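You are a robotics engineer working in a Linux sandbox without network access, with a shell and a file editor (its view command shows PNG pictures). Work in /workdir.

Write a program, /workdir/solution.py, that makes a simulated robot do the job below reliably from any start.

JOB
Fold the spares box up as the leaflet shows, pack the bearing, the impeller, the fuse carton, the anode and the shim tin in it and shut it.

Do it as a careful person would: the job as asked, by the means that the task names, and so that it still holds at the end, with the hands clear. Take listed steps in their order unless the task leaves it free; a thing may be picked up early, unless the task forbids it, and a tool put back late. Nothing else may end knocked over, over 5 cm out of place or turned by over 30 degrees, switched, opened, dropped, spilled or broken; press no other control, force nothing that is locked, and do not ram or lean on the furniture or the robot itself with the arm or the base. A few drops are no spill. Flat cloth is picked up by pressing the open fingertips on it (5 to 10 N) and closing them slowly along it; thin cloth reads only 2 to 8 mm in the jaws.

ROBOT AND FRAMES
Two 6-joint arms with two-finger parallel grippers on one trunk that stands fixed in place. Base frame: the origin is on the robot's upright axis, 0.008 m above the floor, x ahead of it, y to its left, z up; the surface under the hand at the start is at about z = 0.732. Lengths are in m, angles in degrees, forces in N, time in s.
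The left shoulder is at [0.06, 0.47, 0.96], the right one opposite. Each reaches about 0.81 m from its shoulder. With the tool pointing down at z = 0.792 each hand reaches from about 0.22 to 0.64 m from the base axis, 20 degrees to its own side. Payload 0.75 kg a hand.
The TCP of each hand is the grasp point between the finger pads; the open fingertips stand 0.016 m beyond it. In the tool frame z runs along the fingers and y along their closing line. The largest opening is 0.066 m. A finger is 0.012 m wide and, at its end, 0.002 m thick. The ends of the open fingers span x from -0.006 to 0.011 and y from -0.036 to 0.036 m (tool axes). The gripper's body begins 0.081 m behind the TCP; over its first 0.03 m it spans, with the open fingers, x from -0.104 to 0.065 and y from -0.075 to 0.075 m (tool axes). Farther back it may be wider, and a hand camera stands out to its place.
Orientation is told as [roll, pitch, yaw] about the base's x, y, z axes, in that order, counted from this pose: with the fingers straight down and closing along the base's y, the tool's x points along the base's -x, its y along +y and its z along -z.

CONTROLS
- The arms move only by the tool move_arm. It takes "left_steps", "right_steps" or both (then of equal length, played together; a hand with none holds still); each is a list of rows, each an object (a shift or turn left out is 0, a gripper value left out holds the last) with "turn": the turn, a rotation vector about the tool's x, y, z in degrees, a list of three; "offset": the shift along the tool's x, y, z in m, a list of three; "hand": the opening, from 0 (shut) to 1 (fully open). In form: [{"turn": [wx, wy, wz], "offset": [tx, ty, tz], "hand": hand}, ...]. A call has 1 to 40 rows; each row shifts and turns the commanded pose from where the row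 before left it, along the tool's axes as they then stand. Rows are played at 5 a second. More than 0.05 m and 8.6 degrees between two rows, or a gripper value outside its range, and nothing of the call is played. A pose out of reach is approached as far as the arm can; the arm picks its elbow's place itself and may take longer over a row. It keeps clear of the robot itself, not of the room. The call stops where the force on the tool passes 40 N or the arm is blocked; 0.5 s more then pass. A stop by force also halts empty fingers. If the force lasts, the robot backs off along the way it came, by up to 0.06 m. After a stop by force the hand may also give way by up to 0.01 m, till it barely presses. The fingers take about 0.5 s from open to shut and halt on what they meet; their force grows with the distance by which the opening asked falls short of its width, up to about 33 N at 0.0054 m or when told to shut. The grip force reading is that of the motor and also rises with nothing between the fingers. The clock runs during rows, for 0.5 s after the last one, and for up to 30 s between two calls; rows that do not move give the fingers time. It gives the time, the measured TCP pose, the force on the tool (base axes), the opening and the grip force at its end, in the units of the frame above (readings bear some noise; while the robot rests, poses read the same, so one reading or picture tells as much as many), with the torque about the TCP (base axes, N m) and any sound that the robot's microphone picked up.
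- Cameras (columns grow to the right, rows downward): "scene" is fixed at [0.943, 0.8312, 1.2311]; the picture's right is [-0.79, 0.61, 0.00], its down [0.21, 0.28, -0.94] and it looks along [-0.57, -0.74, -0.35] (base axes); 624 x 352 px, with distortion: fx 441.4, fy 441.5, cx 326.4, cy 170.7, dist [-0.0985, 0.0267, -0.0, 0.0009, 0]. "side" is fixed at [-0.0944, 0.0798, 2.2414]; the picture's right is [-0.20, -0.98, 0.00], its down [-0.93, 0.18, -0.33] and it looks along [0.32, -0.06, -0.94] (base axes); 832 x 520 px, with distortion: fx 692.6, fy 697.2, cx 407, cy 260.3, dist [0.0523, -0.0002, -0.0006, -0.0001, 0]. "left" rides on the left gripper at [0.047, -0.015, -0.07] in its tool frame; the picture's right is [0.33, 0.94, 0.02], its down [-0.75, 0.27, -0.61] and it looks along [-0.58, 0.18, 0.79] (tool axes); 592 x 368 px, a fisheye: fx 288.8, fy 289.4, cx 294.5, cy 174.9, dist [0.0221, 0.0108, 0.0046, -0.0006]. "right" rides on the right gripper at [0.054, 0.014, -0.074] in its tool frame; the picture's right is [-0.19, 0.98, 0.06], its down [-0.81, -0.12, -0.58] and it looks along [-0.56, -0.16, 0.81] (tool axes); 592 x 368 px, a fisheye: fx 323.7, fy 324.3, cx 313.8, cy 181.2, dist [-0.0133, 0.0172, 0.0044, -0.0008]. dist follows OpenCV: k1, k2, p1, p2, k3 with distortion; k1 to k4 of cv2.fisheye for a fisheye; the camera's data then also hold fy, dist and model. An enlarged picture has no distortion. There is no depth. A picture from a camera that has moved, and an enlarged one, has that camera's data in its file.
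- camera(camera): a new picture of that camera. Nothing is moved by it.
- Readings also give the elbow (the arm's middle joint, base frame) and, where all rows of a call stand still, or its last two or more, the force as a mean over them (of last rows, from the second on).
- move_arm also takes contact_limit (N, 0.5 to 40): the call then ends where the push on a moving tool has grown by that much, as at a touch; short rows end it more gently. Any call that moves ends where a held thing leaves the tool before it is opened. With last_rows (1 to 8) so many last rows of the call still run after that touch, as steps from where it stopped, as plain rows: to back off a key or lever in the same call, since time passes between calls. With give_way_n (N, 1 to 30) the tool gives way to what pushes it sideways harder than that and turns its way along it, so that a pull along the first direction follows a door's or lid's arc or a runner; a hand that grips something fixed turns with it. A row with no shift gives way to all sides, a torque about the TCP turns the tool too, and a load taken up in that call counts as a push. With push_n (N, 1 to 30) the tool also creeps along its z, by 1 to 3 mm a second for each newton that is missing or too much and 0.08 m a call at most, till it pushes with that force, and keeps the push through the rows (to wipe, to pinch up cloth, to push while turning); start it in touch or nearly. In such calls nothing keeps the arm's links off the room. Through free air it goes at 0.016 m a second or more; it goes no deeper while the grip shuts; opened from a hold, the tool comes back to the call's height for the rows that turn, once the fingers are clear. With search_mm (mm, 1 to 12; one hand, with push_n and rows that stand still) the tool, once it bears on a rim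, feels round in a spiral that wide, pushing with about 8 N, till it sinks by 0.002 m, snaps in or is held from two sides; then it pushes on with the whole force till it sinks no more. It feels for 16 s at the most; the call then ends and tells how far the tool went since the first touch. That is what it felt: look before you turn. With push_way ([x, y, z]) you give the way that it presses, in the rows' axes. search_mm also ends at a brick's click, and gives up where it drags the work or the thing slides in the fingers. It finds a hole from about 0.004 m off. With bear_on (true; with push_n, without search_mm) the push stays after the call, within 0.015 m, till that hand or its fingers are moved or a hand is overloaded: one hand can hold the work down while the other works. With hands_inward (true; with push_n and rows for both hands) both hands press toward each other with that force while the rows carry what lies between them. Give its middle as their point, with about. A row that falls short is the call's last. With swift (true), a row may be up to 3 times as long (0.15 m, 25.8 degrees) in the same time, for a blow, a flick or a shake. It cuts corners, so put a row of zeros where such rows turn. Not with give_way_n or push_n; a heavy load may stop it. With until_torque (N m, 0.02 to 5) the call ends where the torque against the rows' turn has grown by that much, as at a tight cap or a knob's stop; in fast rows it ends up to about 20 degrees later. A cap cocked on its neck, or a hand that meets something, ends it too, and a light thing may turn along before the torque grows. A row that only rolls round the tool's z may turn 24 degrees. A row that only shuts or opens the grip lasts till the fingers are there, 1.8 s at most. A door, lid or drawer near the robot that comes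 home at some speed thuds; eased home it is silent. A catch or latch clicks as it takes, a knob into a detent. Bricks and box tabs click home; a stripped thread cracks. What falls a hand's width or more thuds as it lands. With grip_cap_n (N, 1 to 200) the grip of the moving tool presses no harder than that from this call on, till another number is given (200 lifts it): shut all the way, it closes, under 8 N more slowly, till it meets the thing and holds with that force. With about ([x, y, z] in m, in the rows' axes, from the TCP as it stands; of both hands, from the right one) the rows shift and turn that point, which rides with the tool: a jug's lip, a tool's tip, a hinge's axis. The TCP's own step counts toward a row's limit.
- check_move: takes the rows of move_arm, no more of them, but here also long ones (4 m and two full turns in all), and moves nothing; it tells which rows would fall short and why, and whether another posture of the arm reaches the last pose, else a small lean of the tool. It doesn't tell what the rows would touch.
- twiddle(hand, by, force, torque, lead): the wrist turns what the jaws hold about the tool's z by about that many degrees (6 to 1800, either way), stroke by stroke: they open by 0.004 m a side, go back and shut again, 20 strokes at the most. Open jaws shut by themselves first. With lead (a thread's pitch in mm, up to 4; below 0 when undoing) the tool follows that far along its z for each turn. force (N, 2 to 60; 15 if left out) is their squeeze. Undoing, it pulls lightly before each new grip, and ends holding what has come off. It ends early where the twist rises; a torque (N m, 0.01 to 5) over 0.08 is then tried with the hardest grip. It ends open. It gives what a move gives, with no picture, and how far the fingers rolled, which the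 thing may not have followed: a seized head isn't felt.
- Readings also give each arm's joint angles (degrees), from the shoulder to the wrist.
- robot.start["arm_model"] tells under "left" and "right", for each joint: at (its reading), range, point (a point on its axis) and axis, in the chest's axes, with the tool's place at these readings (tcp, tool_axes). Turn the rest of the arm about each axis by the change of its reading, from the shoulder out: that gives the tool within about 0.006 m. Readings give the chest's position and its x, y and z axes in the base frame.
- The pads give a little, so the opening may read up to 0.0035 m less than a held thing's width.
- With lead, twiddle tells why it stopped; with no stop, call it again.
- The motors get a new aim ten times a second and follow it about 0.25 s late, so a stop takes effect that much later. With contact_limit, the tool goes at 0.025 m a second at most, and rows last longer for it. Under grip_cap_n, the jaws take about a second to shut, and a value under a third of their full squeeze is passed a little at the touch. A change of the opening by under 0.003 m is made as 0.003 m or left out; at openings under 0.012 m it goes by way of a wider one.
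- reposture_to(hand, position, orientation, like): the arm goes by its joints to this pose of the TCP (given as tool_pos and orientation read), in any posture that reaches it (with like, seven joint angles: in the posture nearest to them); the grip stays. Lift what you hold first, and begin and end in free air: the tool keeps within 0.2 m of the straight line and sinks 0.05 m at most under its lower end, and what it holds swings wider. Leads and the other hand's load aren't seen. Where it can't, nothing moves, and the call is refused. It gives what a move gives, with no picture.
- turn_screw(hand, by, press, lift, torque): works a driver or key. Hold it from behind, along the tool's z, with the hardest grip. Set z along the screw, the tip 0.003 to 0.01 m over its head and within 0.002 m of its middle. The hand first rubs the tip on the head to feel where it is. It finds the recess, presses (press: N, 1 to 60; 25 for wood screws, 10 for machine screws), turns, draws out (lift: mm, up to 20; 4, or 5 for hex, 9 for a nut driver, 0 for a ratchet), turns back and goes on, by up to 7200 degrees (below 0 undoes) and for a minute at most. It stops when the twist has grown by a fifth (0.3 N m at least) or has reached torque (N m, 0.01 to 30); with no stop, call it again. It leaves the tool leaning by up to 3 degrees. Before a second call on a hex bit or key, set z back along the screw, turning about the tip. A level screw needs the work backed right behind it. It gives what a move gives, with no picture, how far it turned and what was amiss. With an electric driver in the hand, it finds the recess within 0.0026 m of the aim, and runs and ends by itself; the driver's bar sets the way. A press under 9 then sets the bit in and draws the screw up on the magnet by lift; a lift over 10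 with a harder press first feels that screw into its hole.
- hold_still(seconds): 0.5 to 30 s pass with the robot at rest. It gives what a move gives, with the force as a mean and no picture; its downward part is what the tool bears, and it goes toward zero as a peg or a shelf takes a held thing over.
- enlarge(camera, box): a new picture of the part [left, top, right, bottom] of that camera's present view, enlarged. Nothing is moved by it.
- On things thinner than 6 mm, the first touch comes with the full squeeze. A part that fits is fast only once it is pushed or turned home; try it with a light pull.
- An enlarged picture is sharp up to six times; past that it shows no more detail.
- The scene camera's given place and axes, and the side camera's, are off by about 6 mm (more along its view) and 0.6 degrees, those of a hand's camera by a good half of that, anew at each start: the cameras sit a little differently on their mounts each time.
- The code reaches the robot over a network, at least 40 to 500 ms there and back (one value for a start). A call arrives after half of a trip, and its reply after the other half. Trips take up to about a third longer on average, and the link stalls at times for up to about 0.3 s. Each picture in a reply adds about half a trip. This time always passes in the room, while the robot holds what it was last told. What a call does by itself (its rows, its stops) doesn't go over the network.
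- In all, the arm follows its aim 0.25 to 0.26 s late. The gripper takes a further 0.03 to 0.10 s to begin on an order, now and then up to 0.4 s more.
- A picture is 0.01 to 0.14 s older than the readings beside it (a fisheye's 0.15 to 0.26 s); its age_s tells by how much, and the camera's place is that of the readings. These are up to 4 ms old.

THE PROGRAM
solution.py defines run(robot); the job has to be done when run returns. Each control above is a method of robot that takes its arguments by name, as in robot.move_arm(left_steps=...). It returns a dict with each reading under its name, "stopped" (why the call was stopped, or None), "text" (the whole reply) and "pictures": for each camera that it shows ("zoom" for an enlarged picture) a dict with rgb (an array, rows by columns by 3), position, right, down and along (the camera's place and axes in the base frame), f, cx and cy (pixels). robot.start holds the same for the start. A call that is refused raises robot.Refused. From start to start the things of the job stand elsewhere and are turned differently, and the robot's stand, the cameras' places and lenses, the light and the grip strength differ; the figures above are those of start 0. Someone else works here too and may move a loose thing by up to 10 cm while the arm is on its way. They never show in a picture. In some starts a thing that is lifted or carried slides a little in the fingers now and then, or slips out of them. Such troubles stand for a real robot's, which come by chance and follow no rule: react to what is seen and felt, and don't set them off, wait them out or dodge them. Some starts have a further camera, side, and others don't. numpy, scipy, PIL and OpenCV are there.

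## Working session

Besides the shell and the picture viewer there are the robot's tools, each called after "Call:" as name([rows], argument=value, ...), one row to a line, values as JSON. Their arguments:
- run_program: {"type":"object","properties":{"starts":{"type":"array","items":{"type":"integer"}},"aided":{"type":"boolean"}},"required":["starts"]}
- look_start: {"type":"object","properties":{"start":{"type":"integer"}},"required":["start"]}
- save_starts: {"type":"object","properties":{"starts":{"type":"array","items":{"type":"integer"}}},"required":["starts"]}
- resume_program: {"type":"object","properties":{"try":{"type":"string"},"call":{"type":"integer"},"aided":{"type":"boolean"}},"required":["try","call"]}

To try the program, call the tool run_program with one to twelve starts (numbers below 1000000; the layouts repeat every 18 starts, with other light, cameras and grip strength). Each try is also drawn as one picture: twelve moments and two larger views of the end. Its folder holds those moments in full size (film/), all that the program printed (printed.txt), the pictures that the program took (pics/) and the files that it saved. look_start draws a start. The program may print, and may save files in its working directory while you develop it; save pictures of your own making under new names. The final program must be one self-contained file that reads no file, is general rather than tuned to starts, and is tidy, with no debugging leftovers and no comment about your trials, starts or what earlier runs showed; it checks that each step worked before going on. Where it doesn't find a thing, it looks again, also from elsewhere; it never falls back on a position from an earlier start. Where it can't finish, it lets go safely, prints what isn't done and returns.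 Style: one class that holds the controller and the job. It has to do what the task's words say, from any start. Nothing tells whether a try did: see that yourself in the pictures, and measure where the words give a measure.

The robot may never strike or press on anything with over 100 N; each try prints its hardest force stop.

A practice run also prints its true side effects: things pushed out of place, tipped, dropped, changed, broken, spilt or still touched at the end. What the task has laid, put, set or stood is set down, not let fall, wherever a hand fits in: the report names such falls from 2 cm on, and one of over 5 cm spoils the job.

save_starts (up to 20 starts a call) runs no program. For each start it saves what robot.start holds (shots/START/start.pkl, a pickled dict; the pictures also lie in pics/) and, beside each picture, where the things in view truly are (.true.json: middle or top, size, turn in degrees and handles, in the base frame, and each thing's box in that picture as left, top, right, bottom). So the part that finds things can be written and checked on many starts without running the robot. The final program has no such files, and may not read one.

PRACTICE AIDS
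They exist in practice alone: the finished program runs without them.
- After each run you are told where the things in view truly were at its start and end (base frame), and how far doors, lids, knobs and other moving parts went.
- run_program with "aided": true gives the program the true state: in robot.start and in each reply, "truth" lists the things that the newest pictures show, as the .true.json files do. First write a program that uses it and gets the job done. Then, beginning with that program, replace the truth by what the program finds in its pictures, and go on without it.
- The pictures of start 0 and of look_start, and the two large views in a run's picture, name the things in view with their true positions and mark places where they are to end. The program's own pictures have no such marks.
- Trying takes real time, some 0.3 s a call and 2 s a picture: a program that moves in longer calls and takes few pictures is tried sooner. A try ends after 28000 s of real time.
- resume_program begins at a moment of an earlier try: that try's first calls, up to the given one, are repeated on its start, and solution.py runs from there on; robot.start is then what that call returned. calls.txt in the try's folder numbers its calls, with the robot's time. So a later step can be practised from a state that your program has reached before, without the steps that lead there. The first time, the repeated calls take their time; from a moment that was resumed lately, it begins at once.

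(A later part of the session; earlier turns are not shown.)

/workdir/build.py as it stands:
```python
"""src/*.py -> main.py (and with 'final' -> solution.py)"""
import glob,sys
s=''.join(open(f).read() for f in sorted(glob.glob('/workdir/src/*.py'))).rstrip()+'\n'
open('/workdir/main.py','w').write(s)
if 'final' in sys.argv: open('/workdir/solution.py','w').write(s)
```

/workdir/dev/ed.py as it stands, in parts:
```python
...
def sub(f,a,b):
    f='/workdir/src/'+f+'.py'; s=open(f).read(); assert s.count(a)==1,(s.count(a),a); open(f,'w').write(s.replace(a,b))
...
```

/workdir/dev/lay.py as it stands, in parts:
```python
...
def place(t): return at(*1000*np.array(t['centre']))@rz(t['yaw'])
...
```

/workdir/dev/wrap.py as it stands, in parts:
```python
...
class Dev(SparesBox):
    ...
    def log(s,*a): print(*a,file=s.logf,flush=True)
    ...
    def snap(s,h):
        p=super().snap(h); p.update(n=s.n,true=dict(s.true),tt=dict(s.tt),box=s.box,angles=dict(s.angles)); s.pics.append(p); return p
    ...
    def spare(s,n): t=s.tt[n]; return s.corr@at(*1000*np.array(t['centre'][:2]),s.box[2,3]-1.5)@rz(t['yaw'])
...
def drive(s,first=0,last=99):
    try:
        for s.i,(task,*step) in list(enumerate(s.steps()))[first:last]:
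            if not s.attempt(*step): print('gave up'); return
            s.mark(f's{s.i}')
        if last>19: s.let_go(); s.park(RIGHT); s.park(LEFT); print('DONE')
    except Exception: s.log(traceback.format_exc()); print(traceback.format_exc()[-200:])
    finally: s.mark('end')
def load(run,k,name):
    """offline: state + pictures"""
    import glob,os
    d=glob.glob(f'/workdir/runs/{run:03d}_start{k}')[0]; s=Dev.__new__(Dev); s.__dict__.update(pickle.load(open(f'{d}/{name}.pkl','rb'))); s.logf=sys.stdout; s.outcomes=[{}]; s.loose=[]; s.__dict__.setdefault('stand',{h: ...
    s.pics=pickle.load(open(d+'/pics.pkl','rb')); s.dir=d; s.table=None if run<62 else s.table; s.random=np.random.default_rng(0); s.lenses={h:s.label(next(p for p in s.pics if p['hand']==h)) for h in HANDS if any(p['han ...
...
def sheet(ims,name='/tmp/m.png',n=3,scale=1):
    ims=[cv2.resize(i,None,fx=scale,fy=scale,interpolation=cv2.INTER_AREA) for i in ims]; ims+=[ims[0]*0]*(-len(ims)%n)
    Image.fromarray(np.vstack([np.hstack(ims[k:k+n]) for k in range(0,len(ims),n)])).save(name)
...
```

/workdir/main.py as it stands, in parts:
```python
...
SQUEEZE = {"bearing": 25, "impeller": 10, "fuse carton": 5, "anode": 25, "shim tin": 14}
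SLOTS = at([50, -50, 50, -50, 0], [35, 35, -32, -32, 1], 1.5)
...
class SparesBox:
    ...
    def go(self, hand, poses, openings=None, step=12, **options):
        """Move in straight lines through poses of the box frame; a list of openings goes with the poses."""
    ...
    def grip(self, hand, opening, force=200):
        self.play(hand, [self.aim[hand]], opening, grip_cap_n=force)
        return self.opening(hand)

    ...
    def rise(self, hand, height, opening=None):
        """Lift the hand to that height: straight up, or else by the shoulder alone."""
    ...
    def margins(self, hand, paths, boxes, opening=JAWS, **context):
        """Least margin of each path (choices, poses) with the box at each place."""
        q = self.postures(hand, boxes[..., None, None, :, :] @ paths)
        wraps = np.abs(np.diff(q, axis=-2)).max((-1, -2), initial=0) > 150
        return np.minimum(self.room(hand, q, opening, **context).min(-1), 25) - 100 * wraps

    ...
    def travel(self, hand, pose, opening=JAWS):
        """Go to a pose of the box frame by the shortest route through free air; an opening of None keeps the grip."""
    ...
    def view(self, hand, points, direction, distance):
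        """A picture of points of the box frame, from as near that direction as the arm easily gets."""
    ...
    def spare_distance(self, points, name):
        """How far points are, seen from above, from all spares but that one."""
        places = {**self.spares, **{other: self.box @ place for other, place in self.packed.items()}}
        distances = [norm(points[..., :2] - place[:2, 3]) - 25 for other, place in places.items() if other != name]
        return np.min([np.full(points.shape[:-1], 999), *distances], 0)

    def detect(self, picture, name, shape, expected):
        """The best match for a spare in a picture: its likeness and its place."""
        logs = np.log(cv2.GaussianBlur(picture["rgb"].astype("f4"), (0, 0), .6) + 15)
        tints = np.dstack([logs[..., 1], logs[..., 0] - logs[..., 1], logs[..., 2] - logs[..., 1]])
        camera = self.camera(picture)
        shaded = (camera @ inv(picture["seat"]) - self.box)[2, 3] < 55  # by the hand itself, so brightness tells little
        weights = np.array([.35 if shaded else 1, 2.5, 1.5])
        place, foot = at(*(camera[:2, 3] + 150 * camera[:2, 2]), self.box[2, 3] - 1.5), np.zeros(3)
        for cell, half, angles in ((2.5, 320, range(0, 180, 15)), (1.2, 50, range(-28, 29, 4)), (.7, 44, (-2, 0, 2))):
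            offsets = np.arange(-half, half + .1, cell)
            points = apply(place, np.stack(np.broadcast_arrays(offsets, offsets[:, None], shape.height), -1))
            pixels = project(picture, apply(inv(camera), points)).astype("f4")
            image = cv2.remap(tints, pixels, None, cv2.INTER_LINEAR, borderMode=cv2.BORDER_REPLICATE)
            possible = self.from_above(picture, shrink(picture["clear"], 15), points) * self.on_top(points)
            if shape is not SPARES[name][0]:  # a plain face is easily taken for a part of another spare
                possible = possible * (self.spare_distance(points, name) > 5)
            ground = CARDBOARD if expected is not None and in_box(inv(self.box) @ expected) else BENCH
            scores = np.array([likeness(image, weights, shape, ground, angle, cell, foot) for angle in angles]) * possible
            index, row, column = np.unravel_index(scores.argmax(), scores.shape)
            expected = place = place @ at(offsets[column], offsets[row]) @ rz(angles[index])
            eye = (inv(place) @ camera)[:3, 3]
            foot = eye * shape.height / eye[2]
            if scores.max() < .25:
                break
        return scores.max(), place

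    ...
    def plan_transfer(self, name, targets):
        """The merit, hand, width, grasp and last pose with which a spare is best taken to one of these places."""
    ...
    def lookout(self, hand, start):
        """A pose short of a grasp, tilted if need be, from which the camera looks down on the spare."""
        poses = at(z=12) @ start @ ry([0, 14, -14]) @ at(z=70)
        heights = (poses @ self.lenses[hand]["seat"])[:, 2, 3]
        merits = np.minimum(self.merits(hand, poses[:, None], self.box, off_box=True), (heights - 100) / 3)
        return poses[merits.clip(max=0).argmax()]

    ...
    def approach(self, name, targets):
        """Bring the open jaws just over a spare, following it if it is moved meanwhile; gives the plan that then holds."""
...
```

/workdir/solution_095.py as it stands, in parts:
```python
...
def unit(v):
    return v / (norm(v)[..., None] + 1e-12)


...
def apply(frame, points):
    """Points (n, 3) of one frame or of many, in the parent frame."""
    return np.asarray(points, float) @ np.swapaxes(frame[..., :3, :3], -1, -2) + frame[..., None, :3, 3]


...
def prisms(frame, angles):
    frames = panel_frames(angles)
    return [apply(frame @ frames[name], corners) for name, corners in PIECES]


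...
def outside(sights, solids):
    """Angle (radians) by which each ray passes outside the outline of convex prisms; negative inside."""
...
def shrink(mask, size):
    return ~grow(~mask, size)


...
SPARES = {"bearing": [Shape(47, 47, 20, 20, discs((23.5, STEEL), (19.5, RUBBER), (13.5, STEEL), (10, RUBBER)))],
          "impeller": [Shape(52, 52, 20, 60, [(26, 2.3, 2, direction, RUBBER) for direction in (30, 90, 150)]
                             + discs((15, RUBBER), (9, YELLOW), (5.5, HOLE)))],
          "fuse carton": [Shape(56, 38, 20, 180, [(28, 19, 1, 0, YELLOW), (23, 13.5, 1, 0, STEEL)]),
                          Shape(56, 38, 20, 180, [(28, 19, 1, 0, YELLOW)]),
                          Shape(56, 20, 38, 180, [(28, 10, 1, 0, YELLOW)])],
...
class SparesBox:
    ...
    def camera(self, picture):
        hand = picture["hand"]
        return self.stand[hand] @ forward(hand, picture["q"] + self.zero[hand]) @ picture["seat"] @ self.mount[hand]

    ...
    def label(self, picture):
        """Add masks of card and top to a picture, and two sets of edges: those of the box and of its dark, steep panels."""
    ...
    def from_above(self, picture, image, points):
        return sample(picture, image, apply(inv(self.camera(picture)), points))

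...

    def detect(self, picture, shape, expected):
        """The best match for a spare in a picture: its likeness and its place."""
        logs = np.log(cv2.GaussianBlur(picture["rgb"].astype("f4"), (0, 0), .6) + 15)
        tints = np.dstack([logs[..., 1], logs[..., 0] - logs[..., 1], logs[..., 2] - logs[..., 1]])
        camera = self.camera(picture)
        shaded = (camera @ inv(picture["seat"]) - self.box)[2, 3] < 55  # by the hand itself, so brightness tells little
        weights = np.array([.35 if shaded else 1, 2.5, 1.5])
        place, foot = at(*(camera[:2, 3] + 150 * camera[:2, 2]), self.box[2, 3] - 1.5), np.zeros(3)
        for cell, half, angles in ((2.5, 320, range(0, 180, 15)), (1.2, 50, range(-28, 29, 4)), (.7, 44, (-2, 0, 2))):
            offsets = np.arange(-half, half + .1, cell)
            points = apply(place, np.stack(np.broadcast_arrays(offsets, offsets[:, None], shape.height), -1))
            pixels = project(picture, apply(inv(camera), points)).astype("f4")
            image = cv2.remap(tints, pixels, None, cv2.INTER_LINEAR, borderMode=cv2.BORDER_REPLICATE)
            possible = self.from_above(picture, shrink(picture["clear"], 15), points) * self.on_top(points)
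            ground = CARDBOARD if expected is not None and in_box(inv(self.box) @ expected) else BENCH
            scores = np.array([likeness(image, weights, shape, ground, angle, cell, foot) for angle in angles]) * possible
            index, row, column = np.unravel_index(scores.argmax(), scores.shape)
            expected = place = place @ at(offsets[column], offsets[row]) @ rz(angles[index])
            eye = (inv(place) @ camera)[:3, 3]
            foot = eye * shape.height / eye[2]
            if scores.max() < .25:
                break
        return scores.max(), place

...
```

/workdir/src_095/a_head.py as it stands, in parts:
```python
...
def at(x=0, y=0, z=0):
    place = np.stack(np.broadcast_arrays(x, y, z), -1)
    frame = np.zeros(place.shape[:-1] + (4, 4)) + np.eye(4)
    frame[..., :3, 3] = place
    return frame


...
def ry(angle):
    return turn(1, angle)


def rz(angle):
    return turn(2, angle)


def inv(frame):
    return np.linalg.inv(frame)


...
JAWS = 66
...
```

```bash
cd /workdir && sed -n 1,88p src/d_look.py; grep -n "^def \|^[A-Z_, ]* =" src/a_head.py
```

```text
    def view(self, hand, points, direction, distance):
        """A picture of points of the box frame, from as near that direction as the arm easily gets."""
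        count, direction = 2000, unit(np.array(direction, float))
        back = unit(direction + self.random.normal(0, np.linspace(.1, .45, count), (3, count)).T)
        target = np.mean(points, 0)
        stretch = .9 + self.random.exponential(.25, count)
        cameras = (at(*(target + distance * stretch[:, None] * back).T)
                   @ rz(atan2(back[:, 1], back[:, 0])) @ ry(180 + np.degrees(np.arccos(back[:, 2])))
                   @ rz(self.random.uniform(-180, 180, count)) @ rx(self.random.uniform(-16, -4, count)))
        poses = cameras @ inv(self.lenses[hand]["seat"])
        q = self.postures(hand, self.box @ poses)
        margin = np.minimum(self.room(hand, q, alone=False, off_box=True), poses[:, 2, 3] - 25)
        others, sizes = balls(OTHER[hand], self.aim[OTHER[hand]], JAWS)
        sightline = apply(self.box, np.linspace(target, cameras[:, :3, 3], 9, axis=1))
        hidden = np.minimum((norm(sightline[:, :, None] - others) - sizes).min(2), beyond(sightline, *PLATE)).min(1) < 15
        shown = sample(self.lenses[hand], self.lenses[hand]["clear"], apply(inv(cameras), points)).mean(1)
        costs = (np.maximum(25 - margin, 0) ** 2 / 2 + 60 * norm(back - direction) + 80 * np.maximum(stretch - 1.15, 0)
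                 + 40 * hidden - 90 * shown + .08 * norm(q - self.aim[hand]))
        if margin[costs.argmin()] > 0:
            self.travel(hand, poses[costs.argmin()])
        return self.label(self.snap(hand))

    def fit_box(self, pictures, names, gates):
        """Fit the box's place and these fold angles to pictures; gives the share of the outline that then matches."""
        box, angles, cameras = self.box, self.angles, [self.camera(picture) for picture in pictures]

        def model(x):
            place, changes, errors = np.split(x, [5, 5 + len(names)])
            self.box = box @ at(*place[:2]) @ rz(place[2])
            self.angles = {**angles, **{name: angles[name] + change for name, change in zip(names, changes)}}
            for picture, camera, error in zip(pictures, cameras, errors.reshape(-1, 3)):
                picture["view"] = inv(at(*error) @ camera) @ self.box @ at(z=place[3]) @ rx(place[4])
            return [picture["view"] for picture in pictures], self.angles

        spread = np.r_[8, 8, 3, .4, .1, [2 if name == "wall top" else 4 for name in names], [.2] * 3 * len(pictures)]
        model(fit_outline(pictures, model, spread, gates)[0])
        misses = np.concatenate([p["f"] * outside(p["edges"][0][:, 0], prisms(p["view"], self.angles)) for p in pictures])
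        return np.sum(np.abs(misses) < 4) / (len(misses) + 20)

    def scan_angle(self, pictures, name):
        """The angle of a panel at which it explains the most edge points and covers the least of the bare top."""
        carried = [name]
        for other, (parent, _, _) in PANELS.items():
            carried += [other] * (parent in carried)
        moving = np.isin(STRETCH_PANEL, [list(PANELS).index(each) for each in carried])
        candidates = np.r_[self.angles[name], np.arange(-30 * name.endswith(" ear"), 94 if name in SHUT else 135, 3)]
        scores = np.r_[25., np.zeros(len(candidates) - 1)]
        printed = self.angles["back wall"] + self.angles["lid"] > 120  # the lid's lettering looks like edges
        for picture in pictures:
            edges, bare = np.vstack(picture["edges"][:1 if printed else 2]), shrink(picture["top"], 9)
            fixed = np.vstack([stretches(picture["view"], self.angles, ~moving), apply(picture["view"], TAB_SLOTS)])
            edges = edges[~along(edges, fixed, picture["f"])]
            for index, angle in enumerate(candidates):
                ends = stretches(picture["view"], {**self.angles, name: angle}, moving)
                scores[index] += along(edges, ends, picture["f"]).sum() - sample(picture, bare, ends[:, 0]).sum() / 2
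        return candidates[scores.argmax()]

    def estimate(self, pictures, expected):
        """The box's state that best explains pictures, sought from the expected one, the last one and, at need, others."""
        box, before, fits = self.box, self.angles, []
        for trial in range(40):
            x, y, angle = (trial > 1) * self.random.normal(0, [45, 45, 10])
            self.box, self.angles = box @ at(x, y) @ rz(angle), before if trial % 2 else {**before, **expected}
            self.fit_box(pictures, expected, (40, 14, 5))
            for name in expected:
                self.angles[name] = self.scan_angle(pictures, name)
            fits.append((self.fit_box(pictures, expected, (10, 4, 2)) - .03 * min(trial, 2), self.box, self.angles))
            if fits[-1][0] > .88 - .01 * trial:
                break
        _, self.box, self.angles = max(fits, key=lambda fit: fit[0])
        return self.fit_box(pictures, expected, (2,))

    def look(self, hand, expected=None):
        """Find the box anew, with the angles of the panels that may have changed; gives the pictures."""
        if expected is None:
            expected = {name: self.angles[name] for name in self.loose}
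        box, before, pictures = self.box, self.angles, []
        points = stretches(np.eye(4), {**before, **expected})[:, 0]
        points = np.vstack([points[::40], *[points[STRETCH_PANEL == list(PANELS).index(name)][::2]
                                            for name in list(expected)[:1]]])
        self.outcomes = [{}, expected]
        for distance, directions in ((240, ((.45, 0), (-.6, .25), (-.1, .9))), (330, ((0, .1), (-.4, .6)))):
            pictures += [self.view(hand, points, (x, ENDS[hand] * y, 1), distance) for x, y in directions]
            if self.estimate(pictures, expected) > .6:
                self.outcomes = [{}]
                return pictures
            self.box, self.angles = box, before
        raise RuntimeError("the box's outline does not match")
18:LEFT, RIGHT = HANDS = ("left", "right")
19:OTHER = {LEFT: RIGHT, RIGHT: LEFT}
20:SIDES = {1: "far", -1: "near"}
23:def require(condition, complaint):
30:def sin(a):
34:def cos(a):
38:def atan2(y, x):
42:def norm(v):
46:def unit(v):
50:def at(x=0, y=0, z=0):
57:def turn(axis, angle):
66:def rx(angle):
70:def ry(angle):
74:def rz(angle):
78:def inv(frame):
82:def apply(frame, points):
87:def from_vector(v):
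93:def to_vector(frame):
98:def yaw(frame):
102:def tool(x, y, z, lean_x=0, lean_y=0, heading=0, finger=0):
107:def beyond(points, low, high):
115:SHOULDER = {LEFT: (60, 470, 960), RIGHT: (60, -470, 960)}
116:UPPER_ARM, FOREARM, WRIST_TO_TCP = (59.55, 0, 300), 300, 199.74
117:JOINT_SIGN = {LEFT: np.array([-1, 1, 1, -1, 1, -1]), RIGHT: np.ones(6)}
119:JOINT_LOW, JOINT_HIGH = np.array([-170, -100, 24, -170, 12, -170]), np.array([170, 64, 162, 170, 123, 170])
120:UTMOST = -22  # margin to those bounds beyond which a pose is not even tried
121:TCP_TO_HAND = at(4, 0, 16) @ ry(180)
122:JAWS = 66
123:SHOULDER_STIFFNESS = 5200  # N mm a degree
124:PLATE = np.array([[-400, -700, 0], [170, 700, 833]])  # the robot's own mounting plate
125:TURRET = 112, 1050  # radius and top of what each arm stands on
126:HOME = {LEFT: at(300, 400, 1010), RIGHT: at(300, -400, 1010)}
128:FINGER_BALLS = np.array([(0, 1, 4, 4), (2, 5, 18, 8), (4, 10, 35, 12), (7, 14, 60, 17)])
129:HAND_BALLS = np.array([(x, y, 101, 9) for x in (-7, 15) for y in (-66, 66)]
132:FOREARM_BALLS = np.array([(0, 0, z, 33) for z in range(FOREARM, 0, -50)])
133:LOAD_BALLS = np.array([(x, y, 5, 14) for x in (-16, 16) for y in (-16, 16)])
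134:TIP_CORNERS = [(-3.5, 34.7 * g, 0) for g in SIDES]  # the corners of the open fingers that stand out in their pictures
135:FINGER_HULL = np.array([(-5, -1, -1), (6, -1, -1), (-5, 2, -1), (6, 2, -1), (-12, 3, 50), (-12, 25, 50),
139:def links(hand, q):
147:def forward(hand, q):
151:def joints(hand, pose):
166:def lag(hand, q, way):
179:def balls(hand, q, opening, loaded=False):
193:def mirrored(half):
197:def blank_panels():
223:PANELS = blank_panels()
224:CREASE = {name: at(x, y) @ rz(a) for name, (_, (x, y, a), _) in PANELS.items()}
225:FROM_CREASE = {name: inv(frame) for name, frame in CREASE.items()}
226:PIECES = [(name, np.array([(x, y, z) for z in (-1.5, 1.5) for x, y in outline]))
228:FRONT_FOLDED = {"front wall": 89.5, "wall top": 88, "inner wall": 91, "far side": 89, "near side": 89,
230:AJAR = {"back wall": 56, "lid": 30}  # where a lid that was brought over springs back to
231:SHUT = {"lid": 91, "back wall": 88, "flap": 88}
232:LEAFLET_SIZE, LEAFLET_LEAN = (420, 300), 30  # its frame lies in the middle of its foot, with x into it
233:REAR_STAND, RIB_DEPTH = np.array([(185, -230, -20), (500, 320, 280)]), 75
236:def panel_frames(angles):
246:def prisms(frame, angles):
251:def rim(corners):
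258:STRETCHES = np.vstack([rim(corners) for _, corners in PIECES])
259:STRETCH_PANEL = np.concatenate([[list(PANELS).index(name)] * len(rim(corners)) for name, corners in PIECES])
260:TAB_SLOTS = np.vstack([rim(np.array([(g * x, y, z) for z in (-1.5, 1.5) for x, y in
264:def stretches(frame, angles, which=slice(None)):
268:def box_distance(points, angles, pieces=PIECES):
277:def project(picture, points):
285:def sample(picture, image, points):
291:def rays(picture, pixels):
299:def outside(sights, solids):
316:def trace(picture, mask, signal):
327:def match_edges(picture, view, angles, gate):
344:def along(edges, ends, f):
351:def fit_outline(pictures, model, spread, gates=(30, 12, 4, 2)):
372:def on_plane(camera, sights, height):
378:def grow(mask, size):
382:def shrink(mask, size):
```

```bash
cd /workdir && sed -n 236,315p src/a_head.py; grep -n "shim tin\|slip" runs/095_start318/printed.txt | head; cat > solution.py <<'E'
import sys; sys.path.insert(0,'/workdir/dev')
from wrap import *
class Edge(Dev):
    def upend(s,name):
        """stand a spare on its edge where it lies"""
        h,span,st,end=s.approach(name,SLOTS); place=inv(s.box)@s.spares.pop(name); sh=s.shapes[name]; s.rise(h,80)
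        P=[]; R=sh.length/2*(.92 if name=='impeller' else 1)
        for hd in range(0,360,sh.period):
            for p0,p1 in((-45,45),(45,-45),(-35,50),(50,-35),(-55,30),(55,-30),(-30,55),(30,-55)):
                g=lambda p,z:place@at(z=z)@rz(hd)@ry(p)@at(z=-6)
                P.append([g(p0,60),g(p0,11),g(p0,38),g(0,38),g(p1,38),g(p1,R),g(p1,R)@at(z=45),at(z=40)@g(p1,R)@at(z=45)])
        P=np.array(P); m=s.margins(h,P,s.box,JAWS,off_box=True); s.log('UPEND',name,m.max()); P=P[m.argmax()]
        s.spares[name]=s.box@place
        if m.max()<-3: return
        s.travel(h,P[0]); s.go(h,P[1]); w=s.grip(h,0,SQUEEZE[name]); s.go(h,P[2:6]); s.grip(h,66); s.go(h,P[6:])
        for k in range(5):
            p=s.view(h,[place[:3,3]+(*s.random.normal(0,40,2),20)],(*s.random.normal(0,.3,2),1),270)
        s.log('STANDS',name,s.tt[name]['centre'],s.tt[name]['tilt'],s.tt[name]['yaw'])
        s.spares[name]=s.spare(name); _,h,span,st,end=s.plan_transfer(name,SLOTS)
        s.travel(h,s.lookout(h,st)); s.snap(h); s.go(h,at(z=sh.length+6)@st); s.snap(h); s.rise(h,90)
    def pack(s,name): s.upend(name)
def run(robot): drive(Edge(robot,'/workdir/runs/094_start38/s12.pkl'),13,18)
E
```

```text
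def panel_frames(angles):
    """For each panel, the frame that takes its points from the flat blank to the folded box."""
    frames = {}
    for name, (parent, _, _) in PANELS.items():
        frames[name] = frames.get(parent, np.eye(4))
        if angles.get(name):
            frames[name] = frames[name] @ CREASE[name] @ ry(-angles[name]) @ FROM_CREASE[name]
    return frames


def prisms(frame, angles):
    frames = panel_frames(angles)
    return [apply(frame @ frames[name], corners) for name, corners in PIECES]


def rim(corners):
    """Short stretches (n, 2, 3) along the edges of both faces of a prism."""
    lines = [np.linspace(a, b, 2 + int(norm(b - a) / 3)) for face in np.split(corners, 2)
             for a, b in zip(face, np.roll(face, 1, 0))]
    return np.vstack([np.stack([line[:-1], line[1:]], 1) for line in lines])


STRETCHES = np.vstack([rim(corners) for _, corners in PIECES])
STRETCH_PANEL = np.concatenate([[list(PANELS).index(name)] * len(rim(corners)) for name, corners in PIECES])
TAB_SLOTS = np.vstack([rim(np.array([(g * x, y, z) for z in (-1.5, 1.5) for x, y in
                                     ((35, -77), (72, -77), (72, -72.5), (35, -72.5))])) for g in SIDES])


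def stretches(frame, angles, which=slice(None)):
    return apply((frame @ np.array(list(panel_frames(angles).values())))[STRETCH_PANEL[which]], STRETCHES[which])


def box_distance(points, angles, pieces=PIECES):
    """Distance of points (box frame) from the nearest panel."""
    frames = panel_frames(angles)
    return np.min([beyond(apply(inv(frames[name]), points), corners.min(0), corners.max(0))
                   for name, corners in pieces], 0)


# ---------------------------------------------------------------- the hand cameras

def project(picture, points):
    x, y, z = np.moveaxis(points, -1, 0)
    k, r = picture["dist"], np.hypot(x, y) + 1e-9
    t = np.minimum(np.arctan2(r, z), 1.7)
    s = t * (1 + k[0] * t ** 2 + k[1] * t ** 4 + k[2] * t ** 6 + k[3] * t ** 8) / r
    return np.stack([picture["cx"] + picture["f"] * x * s, picture["cy"] + picture["fy"] * y * s], -1)


def sample(picture, image, points):
    """Values of an image at points of its camera's frame; 0 outside it."""
    columns, rows = np.moveaxis(project(picture, points), -1, 0)
    return map_coordinates(image.astype("f4"), [rows, columns], order=1)


def rays(picture, pixels):
    if not len(pixels):
        return np.zeros((0, 3))
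    matrix = np.array([[picture["f"], 0, picture["cx"]], [0, picture["fy"], picture["cy"]], [0, 0, 1]])
    flat = cv2.fisheye.undistortPoints(np.array(pixels, float)[:, None], matrix, np.array(picture["dist"], float))
    return unit(np.c_[flat[:, 0], np.ones(len(flat))])


def outside(sights, solids):
    """Angle (radians) by which each ray passes outside the outline of convex prisms; negative inside."""
    nearest = np.full(len(sights), np.inf)
    for size in {len(corners) for corners in solids}:
        corners = unit(np.array([c for c in solids if len(c) == size]))
        ring = np.arange(size // 2)
        ahead = np.roll(ring, 1)
        planes = unit(np.cross(corners[:, np.r_[ring, ring + size // 2, ring]],
                               corners[:, np.r_[ahead, ahead + size // 2, ring + size // 2]]))
        planes = np.concatenate([planes, -planes], 1)
        reach = (planes @ np.swapaxes(corners, 1, 2)).max(2)
        bounding = np.argsort(reach, 1)[:, :size // 2 + 2, None]
        gaps = np.take_along_axis(planes, bounding, 1) @ sights.T - np.take_along_axis(reach[..., None], bounding, 1)
        nearest = np.minimum(nearest, gaps.max(1).min(0))
    return nearest


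2:Trouble: the shim tin is not in the jaws
3:Trouble: the shim tin is not in the jaws
4:Trouble: the shim tin is not in the jaws
5:Trouble: the shim tin is not in the jaws
6:Not done: pack the shim tin; shut the lid
```

Call:
resume_program(try="094_start38", call=487, aided=true)

```text
start 38: the program ran to its end; ended at 1549 s after 28 calls; force stops 0; side effects: none; picture: runs/097_start38/film.png
truly, at the start (base frame, m): spares box middle [0.394, -0.063, 0.744], turned 30.0 degrees; bearing middle [0.489, 0.363, 0.753], turned 147.0 degrees; spares box inside top [0.393, -0.061, 0.745], turned 30.0 degrees; impeller middle [0.22, 0.459, 0.753], turned 40.0 degrees; fuse carton middle [0.537, -0.313, 0.752], turned -31.0 degrees; anode middle [0.707, -0.218, 0.752], turned -60.0 degrees; shim tin middle [0.672, -0.361, 0.753], turned 136.0 degrees; spares box lid middle [0.291, 0.117, 0.744], turned to 0.0 degrees (shut 90.0, open 0.0); spares box right lid wing middle [0.386, 0.175, 0.744], turned to 0.0 degrees (shut 90.0, open 0.0); spares box back wall middle [0.341, 0.03, 0.744], turned to -0.0 degrees (shut 90.0, open 0.0); spares box lid flap middle [0.244, 0.201, 0.744], turned to 0.0 degrees (shut 90.0, open 0.0); spares box right back ear middle [0.447, 0.089, 0.744], turned to 0.0 degrees (shut 90.0, open 0.0); spares box left lid wing middle [0.193, 0.065, 0.744], turned to 0.0 degrees (shut 90.0, open 0.0); spares box left back ear middle [0.236, -0.031, 0.744], turned to 0.0 degrees (shut 90.0, open 0.0); spares box right side middle [0.499, -0.003, 0.744], turned to 0.0 degrees (shut 90.0, open 0.0); spares box left side middle [0.289, -0.123, 0.744], turned to 0.0 degrees (shut 90.0, open 0.0)
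truly, at the end (base frame, m): spares box middle [0.428, -0.07, 0.744], turned 7.0 degrees; bearing middle [0.489, 0.363, 0.753], turned 147.0 degrees; spares box inside top [0.428, -0.068, 0.745], turned 7.0 degrees; impeller middle [0.22, 0.459, 0.753], turned 40.0 degrees; fuse carton middle [0.537, -0.313, 0.752], turned -31.0 degrees; anode middle [0.707, -0.218, 0.752], turned -60.0 degrees; shim tin middle [0.672, -0.361, 0.753], turned 136.0 degrees; spares box right front ear middle [0.504, -0.139, 0.768], turned to 89.6 degrees (shut 90.0, open 0.0); spares box lid flap middle [0.398, 0.173, 0.885], turned to 50.3 degrees (shut 90.0, open 0.0); spares box wall top middle [0.438, -0.148, 0.793], turned to 84.0 degrees (shut 90.0, open 0.0); spares box front wall middle [0.438, -0.151, 0.769], turned to 89.4 degrees (shut 90.0, open 0.0); spares box inner wall middle [0.438, -0.144, 0.77], turned to 95.1 degrees (shut 90.0, open 0.0); spares box right side middle [0.524, -0.058, 0.769], turned to 90.7 degrees (shut 90.0, open 0.0); spares box left front ear middle [0.371, -0.156, 0.768], turned to 89.6 degrees (shut 90.0, open 0.0); spares box left lid wing middle [0.319, 0.092, 0.836], turned to 101.8 degrees (shut 90.0, open 0.0); spares box lid middle [0.405, 0.111, 0.819], turned to -0.1 degrees (shut 90.0, open 0.0)
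truly, parts that move: spares box lid turns from 90 (shut) to 0 (open) degrees: 0 at the start, -1.9 to 11.9 on the way, -0.1 at the end; spares box right lid wing turns from 90 (shut) to 0 (open) degrees: 0 at the start, 0 to 172 on the way, 94.7 at the end; spares box back wall turns from 90 (shut) to 0 (open) degrees: -0 at the start, -0 to 90.8 on the way, 37 at the end; spares box lid flap turns from 90 (shut) to 0 (open) degrees: 0 at the start, -41.3 to 56 on the way, 50.3 at the end; spares box right back ear turns from 90 (shut) to 0 (open) degrees: 0 at the start, -14 to 172 on the way, 96.7 at the end; spares box left lid wing turns from 90 (shut) to 0 (open) degrees: 0 at the start, 0 to 172 on the way, 101.8 at the end; spares box left back ear turns from 90 (shut) to 0 (open) degrees: 0 at the start, -31.9 to 172 on the way, 97 at the end; spares box right side turns from 90 (shut) to 0 (open) degrees: 0 at the start, 0 to 141.3 on the way, 90.7 at the end
```

```bash
cd /workdir && cut -c1-200 runs/097_start38/log.txt | head -70; grep -n "def margins" -A16 src/b_motion.py; grep -n "def room" -A32 src/b_motion.py
```

```text
488 r park/travel [-163 -312  266] w66 N0 P7  @4,1,-2,0
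489 l approach/travel [118 433  86] w66 N0 P1  @4,1,-2,0
DET bearing/0 z165 0.72 [-1.  0.] pic490
491 l upend/approach [110 420  32] w66 N0 P5  @4,1,-2,0
DET bearing/0 z110 0.66 [-0. -0.] pic492
493 l upend/rise [112 420  83] w66 N0 P3  @4,1,-2,0
UPEND bearing -14.485785628482972
MARK s13 493 t=1491 real=12
494 l approach/travel [-119  549  107] w66 N0 P17  @4,1,-2,0
495 l approach/travel [-120  549   82] w66 N0 P16  @4,1,-2,0
DET impeller/0 z185 0.67 [ 1. -1.] pic496
497 l upend/approach [-146  549   33] w66 N0 P20  @4,1,-2,0
DET impeller/0 z135 0.77 [ 1. -2.] pic498
499 l upend/rise [-144  549   82] w66 N0 P16  @4,1,-2,0
UPEND impeller -28.19291726792605
MARK s14 499 t=1507 real=22
500 l park/travel [-70 484 267] w66 N0 P6  @4,1,-2,0
501 r approach/travel [  78 -254   86] w66 N0 P0  @4,1,-2,0
DET shim tin/0 z173 0.21 [425.  45.] pic502
DET fuse carton/0 z173 0.60 [-0. -1.] pic502
503 r upend/approach [  77 -256   31] w66 N0 P4  @4,1,-2,0
DET fuse carton/0 z117 0.75 [-0. -1.] pic504
505 r upend/rise [  79 -256   82] w66 N0 P4  @4,1,-2,0
UPEND fuse carton -4.167532585128242
MARK s15 505 t=1524 real=33
506 r approach/travel [ 231 -191   78] w66 N0 P1  @4,1,-2,0
DET shim tin/0 z130 0.14 [-47. -97.] pic507
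DET anode/0 z130 0.62 [-0. -2.] pic507
508 r upend/approach [ 260 -177   30] w66 N0 P2  @4,1,-2,0
DET anode/0 z60 0.66 [-0. -3.] pic509
510 r upend/rise [ 261 -178   81] w66 N0 P3  @4,1,-2,0
UPEND anode -173.87868126450536
MARK s16 510 t=1535 real=41
511 r approach/travel [ 189 -293   86] w66 N0 P1  @4,1,-2,0
DET fuse carton/0 z178 0.40 [ 97. 172.] pic512
DET anode/0 z178 0.83 [ 0. -1.] pic512
DET shim tin/0 z178 0.75 [-2.  1.] pic512
513 r upend/approach [ 208 -320   36] w66 N0 P3  @4,1,-2,0
DET shim tin/0 z128 0.81 [-0.  1.] pic514
515 r upend/rise [ 209 -320   80] w66 N0 P1  @4,1,-2,0
UPEND shim tin -94.9598148913267
MARK s17 515 t=1548 real=51
MARK end 515 t=1548 real=51
203:    def margins(self, hand, paths, boxes, opening=JAWS, **context):
204-        """Least margin of each path (choices, poses) with the box at each place."""
205-        q = self.postures(hand, boxes[..., None, None, :, :] @ paths)
206-        wraps = np.abs(np.diff(q, axis=-2)).max((-1, -2), initial=0) > 150
207-        return np.minimum(self.room(hand, q, opening, **context).min(-1), 25) - 100 * wraps
208-
209-    def merits(self, hand, paths, boxes, opening=JAWS, **context):
210-        return self.margins(hand, paths, boxes, opening, **context) - np.linspace(0, 5, len(paths))
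211-
212-    def choose(self, hand, paths, opening=JAWS):
213-        """The variant of a stroke that leaves the arm the most room; the other hand makes way if it is free."""
214-        other = OTHER[hand]
215-        free = not self.trim[other] and self.busy != other and self.opening(other) > 15
216-        merits = self.merits(hand, paths, self.box, opening, alone=free)
217-        require(merits.max() > -10, f"there is no room for the {hand} hand")
218-        path = paths[merits.argmax()]
219-        if free and self.gap_to_other(hand, *balls(hand, self.postures(hand, self.box @ path), JAWS)).min() < 45:
181:    def room(self, hand, q, opening=JAWS, alone=True, off_box=False, loaded=False):
182-        """Least margin of the arm at these joint angles: to its limits, the robot, the top and what stands there."""
183-        given, radii = balls(hand, q, opening, loaded)
184-        centres = apply(self.stand[hand], given)
185-        height = centres[..., 2] - self.box[2, 3]
186-        commanded, _ = balls(hand, q - self.zero[hand], opening, loaded)
187-        gaps = [beyond(centres, *PLATE) - 4, beyond(commanded, *PLATE) - 18,
188-                np.maximum(norm((commanded - SHOULDER[hand])[..., :2]) - TURRET[0], commanded[..., 2] - TURRET[1]),
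189-                np.where(np.arange(len(radii)) < 8, np.inf, height)]
190-        if self.leaflet is not None:
191-            gaps.append(self.scene_distance(centres))
192-        for place in [*self.spares.values(), *(self.box @ slot for slot in self.packed.values() if off_box)]:
193-            gaps.append(np.maximum(norm(centres[..., :2] - place[:2, 3]) - 28, height - 21))
194-        for changes in self.outcomes if off_box else ():
195-            gaps.append(box_distance(apply(inv(self.box), centres), {**self.angles, **changes}, PIECES[1:]))
196-        margin = np.minimum((np.min(gaps, 0) - radii).min(-1), self.joint_room(hand, q))
197-        return margin if alone else np.minimum(margin, self.gap_to_other(hand, given, radii) - 10)
198-
199-    def gap_to_other(self, hand, centres, radii):
200-        others, sizes = balls(OTHER[hand], self.aim[OTHER[hand]], self.opening(OTHER[hand]))
201-        return ((norm(centres[..., None, :] - others) - sizes).min(-1) - radii).min(-1)
202-
203-    def margins(self, hand, paths, boxes, opening=JAWS, **context):
204-        """Least margin of each path (choices, poses) with the box at each place."""
205-        q = self.postures(hand, boxes[..., None, None, :, :] @ paths)
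206-        wraps = np.abs(np.diff(q, axis=-2)).max((-1, -2), initial=0) > 150
207-        return np.minimum(self.room(hand, q, opening, **context).min(-1), 25) - 100 * wraps
208-
209-    def merits(self, hand, paths, boxes, opening=JAWS, **context):
210-        return self.margins(hand, paths, boxes, opening, **context) - np.linspace(0, 5, len(paths))
211-
212-    def choose(self, hand, paths, opening=JAWS):
213-        """The variant of a stroke that leaves the arm the most room; the other hand makes way if it is free."""
```

```bash
cd /workdir && cp solution_095.py solution.py && cat dev/ed.py && cat > /tmp/e.py <<'E'
import sys; sys.path.insert(0,'/workdir/dev')
from ed import *
sub('d_look',"""            if shape is not SPARES[name][0]:  # a plain face is easily taken for a part of another spare
                possible = possible * (self.spare_distance(points, name) > 5)
""","""            if shape is not SPARES[name][0]:  # a plain face is easily taken for a part of something else
                possible = possible * self.unexplained(picture, points, name)
""")
sub('d_look',"""    def detect(self""",'''    def unexplained(self, picture, points, name):
        """Whether a picture shows neither the bare top, nor a standing panel, nor another spare at these points."""
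        view = inv(self.camera(picture))
        past = outside(unit(apply(view, points)).reshape(-1, 3), prisms(view @ self.box, self.angles)[1:]) > .015
        covered = self.from_above(picture, ~shrink(picture["top"], 9), points) > .5
        return past.reshape(covered.shape) & covered & (self.spare_distance(points, name) > 5)

    def detect(self''')
E
python3 /tmp/e.py; python3 build.py; cat > /tmp/v.py <<'E'
import sys; sys.path.insert(0,'/workdir/dev')
from wrap import *
s=load(96,37,'end'); s.i=13
ims=[]
for p in s.pics[2:70]:
    s.label(p); s.tt=p['tt']; s.box=p['box']; s.angles=p['angles']
    s.spares={n:s.spare(n) for n in SPARES}
    t=s.spare('bearing')@at(z=40); vis=s.from_above(p,shrink(p['clear'],15),t[None,:3,3])[0]
    print(int(vis),end=' '); sc,pl=s.detect(p,'bearing',SPARES['bearing'][1],None)
    if p['n'] in(454,456,459,475):
        im=p['rgb'].copy(); im[p['top']]//=2; ims.append(im)
sheet(ims,n=2)
E
python3 /tmp/v.py | awk '{printf "%s | ", $0; if(NR%2==0)print ""}'
```

```text
"""tiny editing helpers"""
import re
def sub(f,a,b):
    f='/workdir/src/'+f+'.py'; s=open(f).read(); assert s.count(a)==1,(s.count(a),a); open(f,'w').write(s.replace(a,b))
def meth(f,name,new):
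    """replace a method (or top-level function) by name"""
    f='/workdir/src/'+f+'.py'; s=open(f).read(); m=re.search(r'^( *)def '+name+r'\(.*?(?=^ {0,4}(?:def |@|class |# ---|[A-Z_]+ = )|\Z)' if '    def '+name+'(' in s else r'^()def '+name+r'\(.*?(?=^\S|\Z)',s,re.S|re.M)
    open(f,'w').write(s[:m.start()]+(new.strip('\n')+('\n\n' if m.group(1) else '\n\n\n') if new else '')+s[m.end():])
1 DET bearing/1 z326 0.52 [-6. 10.] pic454 | 1 DET bearing/1 z265 0.65 [-6.  2.] pic456 | 
1 DET bearing/1 z173 0.64 [-47. 178.] pic459 | 0 DET bearing/1 z173 0.47 [-88. 204.] pic461 | 
0 DET bearing/1 z311 0.41 [-65. 304.] pic463 | 0 DET bearing/1 z319 0.40 [-69. 297.] pic465 | 
1 DET bearing/1 z321 0.63 [2. 0.] pic467 | 1 DET bearing/1 z278 0.33 [-105.  265.] pic470 | 
0 DET bearing/1 z277 0.25 [-211.  179.] pic473 | 1 DET bearing/1 z280 0.68 [-3.  0.] pic475 | 
1 DET bearing/1 z173 0.56 [-45. 178.] pic477 | 1 DET bearing/1 z329 0.54 [5. 2.] pic479 | 
1 DET bearing/1 z264 0.49 [63. 78.] pic481 | 1 DET bearing/1 z280 0.61 [-4.  3.] pic483 | 
0 DET bearing/1 z292 0.51 [-7. -1.] pic485 | 1 DET bearing/1 z306 0.11 [ -82. -275.] pic487 | 
0 DET bearing/1 z273 0.11 [-177.    7.] pic489 | 0 DET bearing/1 z270 0.55 [ 140. -254.] pic491 | 
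0 DET bearing/1 z272 0.48 [-449.  295.] pic493 | 0 DET bearing/1 z313 0.16 [ 177. -198.] pic495 | 
0 DET bearing/1 z245 0.39 [209. 131.] pic497 | 0 DET bearing/1 z252 0.45 [-74. 306.] pic499 | 
1 DET bearing/1 z266 0.74 [-11.   1.] pic501 | 1 DET bearing/1 z171 0.54 [-46. 177.] pic503 | 
1 DET bearing/1 z324 0.44 [ -16. -349.] pic505 | 1 DET bearing/1 z272 0.51 [-67. 164.] pic507 | 
0 DET bearing/1 z310 -0.00 [-290.  137.] pic509 | 0 DET bearing/1 z309 0.43 [-69. 311.] pic511 | 
1 DET bearing/1 z330 0.43 [66. 74.] pic513 | 0 DET bearing/1 z296 0.17 [218. 140.] pic515 | 
0 DET bearing/1 z292 0.32 [-204.  122.] pic517 | 0 DET bearing/1 z283 0.22 [ 246. -202.] pic519 | 
0 DET bearing/1 z285 0.40 [209. 134.] pic521 | 0 DET bearing/1 z309 0.28 [127.  88.] pic523 | 
0 DET bearing/1 z311 0.17 [ 119. -275.] pic525 | 0 DET bearing/1 z243 0.23 [216. 140.] pic528 | 
0 DET bearing/1 z227 0.39 [197. 124.] pic530 | 0 DET bearing/1 z301 0.22 [  32. -324.] pic532 | 
1 DET bearing/1 z289 0.53 [-15. 571.] pic535 | 0 DET bearing/1 z251 0.46 [ 206. -209.] pic538 | 
0 DET bearing/1 z235 0.43 [211. 128.] pic540 | 0 DET bearing/1 z278 0.46 [-407.  222.] pic542 | 
0 DET bearing/1 z270 0.49 [-122.  551.] pic545 | 0 DET bearing/1 z279 0.43 [ 42. 554.] pic547 | 
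0 DET bearing/1 z262 0.42 [-419.  343.] pic549 | 0 DET bearing/1 z248 0.41 [ -4. 585.] pic551 | 
0 DET bearing/1 z254 0.38 [ 31. 615.] pic553 | 0 DET bearing/1 z266 0.39 [-12. 580.] pic555 | 
0 DET bearing/1 z318 0.49 [-562.  606.] pic557 | 0 DET bearing/1 z255 0.42 [ 30. 626.] pic559 | 
0 DET bearing/1 z309 0.40 [-487.  508.] pic561 | 0 DET bearing/1 z303 0.35 [-390.  599.] pic563 | 
0 DET bearing/1 z243 0.74 [-361.  147.] pic566 | 1 DET bearing/1 z260 0.73 [-7.  1.] pic568 | 
0 DET bearing/1 z257 0.48 [-142.   71.] pic570 | 1 DET bearing/1 z306 0.71 [-1. -0.] pic573 | 
1 DET bearing/1 z173 0.61 [-5.  1.] pic575 | 1 DET bearing/1 z300 0.49 [-6.  4.] pic577 | 
1 DET bearing/1 z314 0.40 [ 16. 163.] pic579 | 0 DET bearing/1 z307 0.63 [-5. -1.] pic581 | 
1 DET bearing/1 z170 0.52 [-59. 173.] pic583 | 1 DET bearing/1 z276 0.45 [ 106. -271.] pic585 | 
1 DET bearing/1 z290 0.41 [ 16. 161.] pic587 | 1 DET bearing/1 z302 0.45 [ 209. -215.] pic589 | 
1 DET bearing/1 z284 0.69 [-0. -1.] pic591 | 1 DET bearing/1 z172 0.61 [-4.  1.] pic593 | 
1 DET bearing/1 z312 0.51 [-3.  1.] pic595 | 1 DET bearing/1 z315 0.41 [-57. -60.] pic597 | 
```

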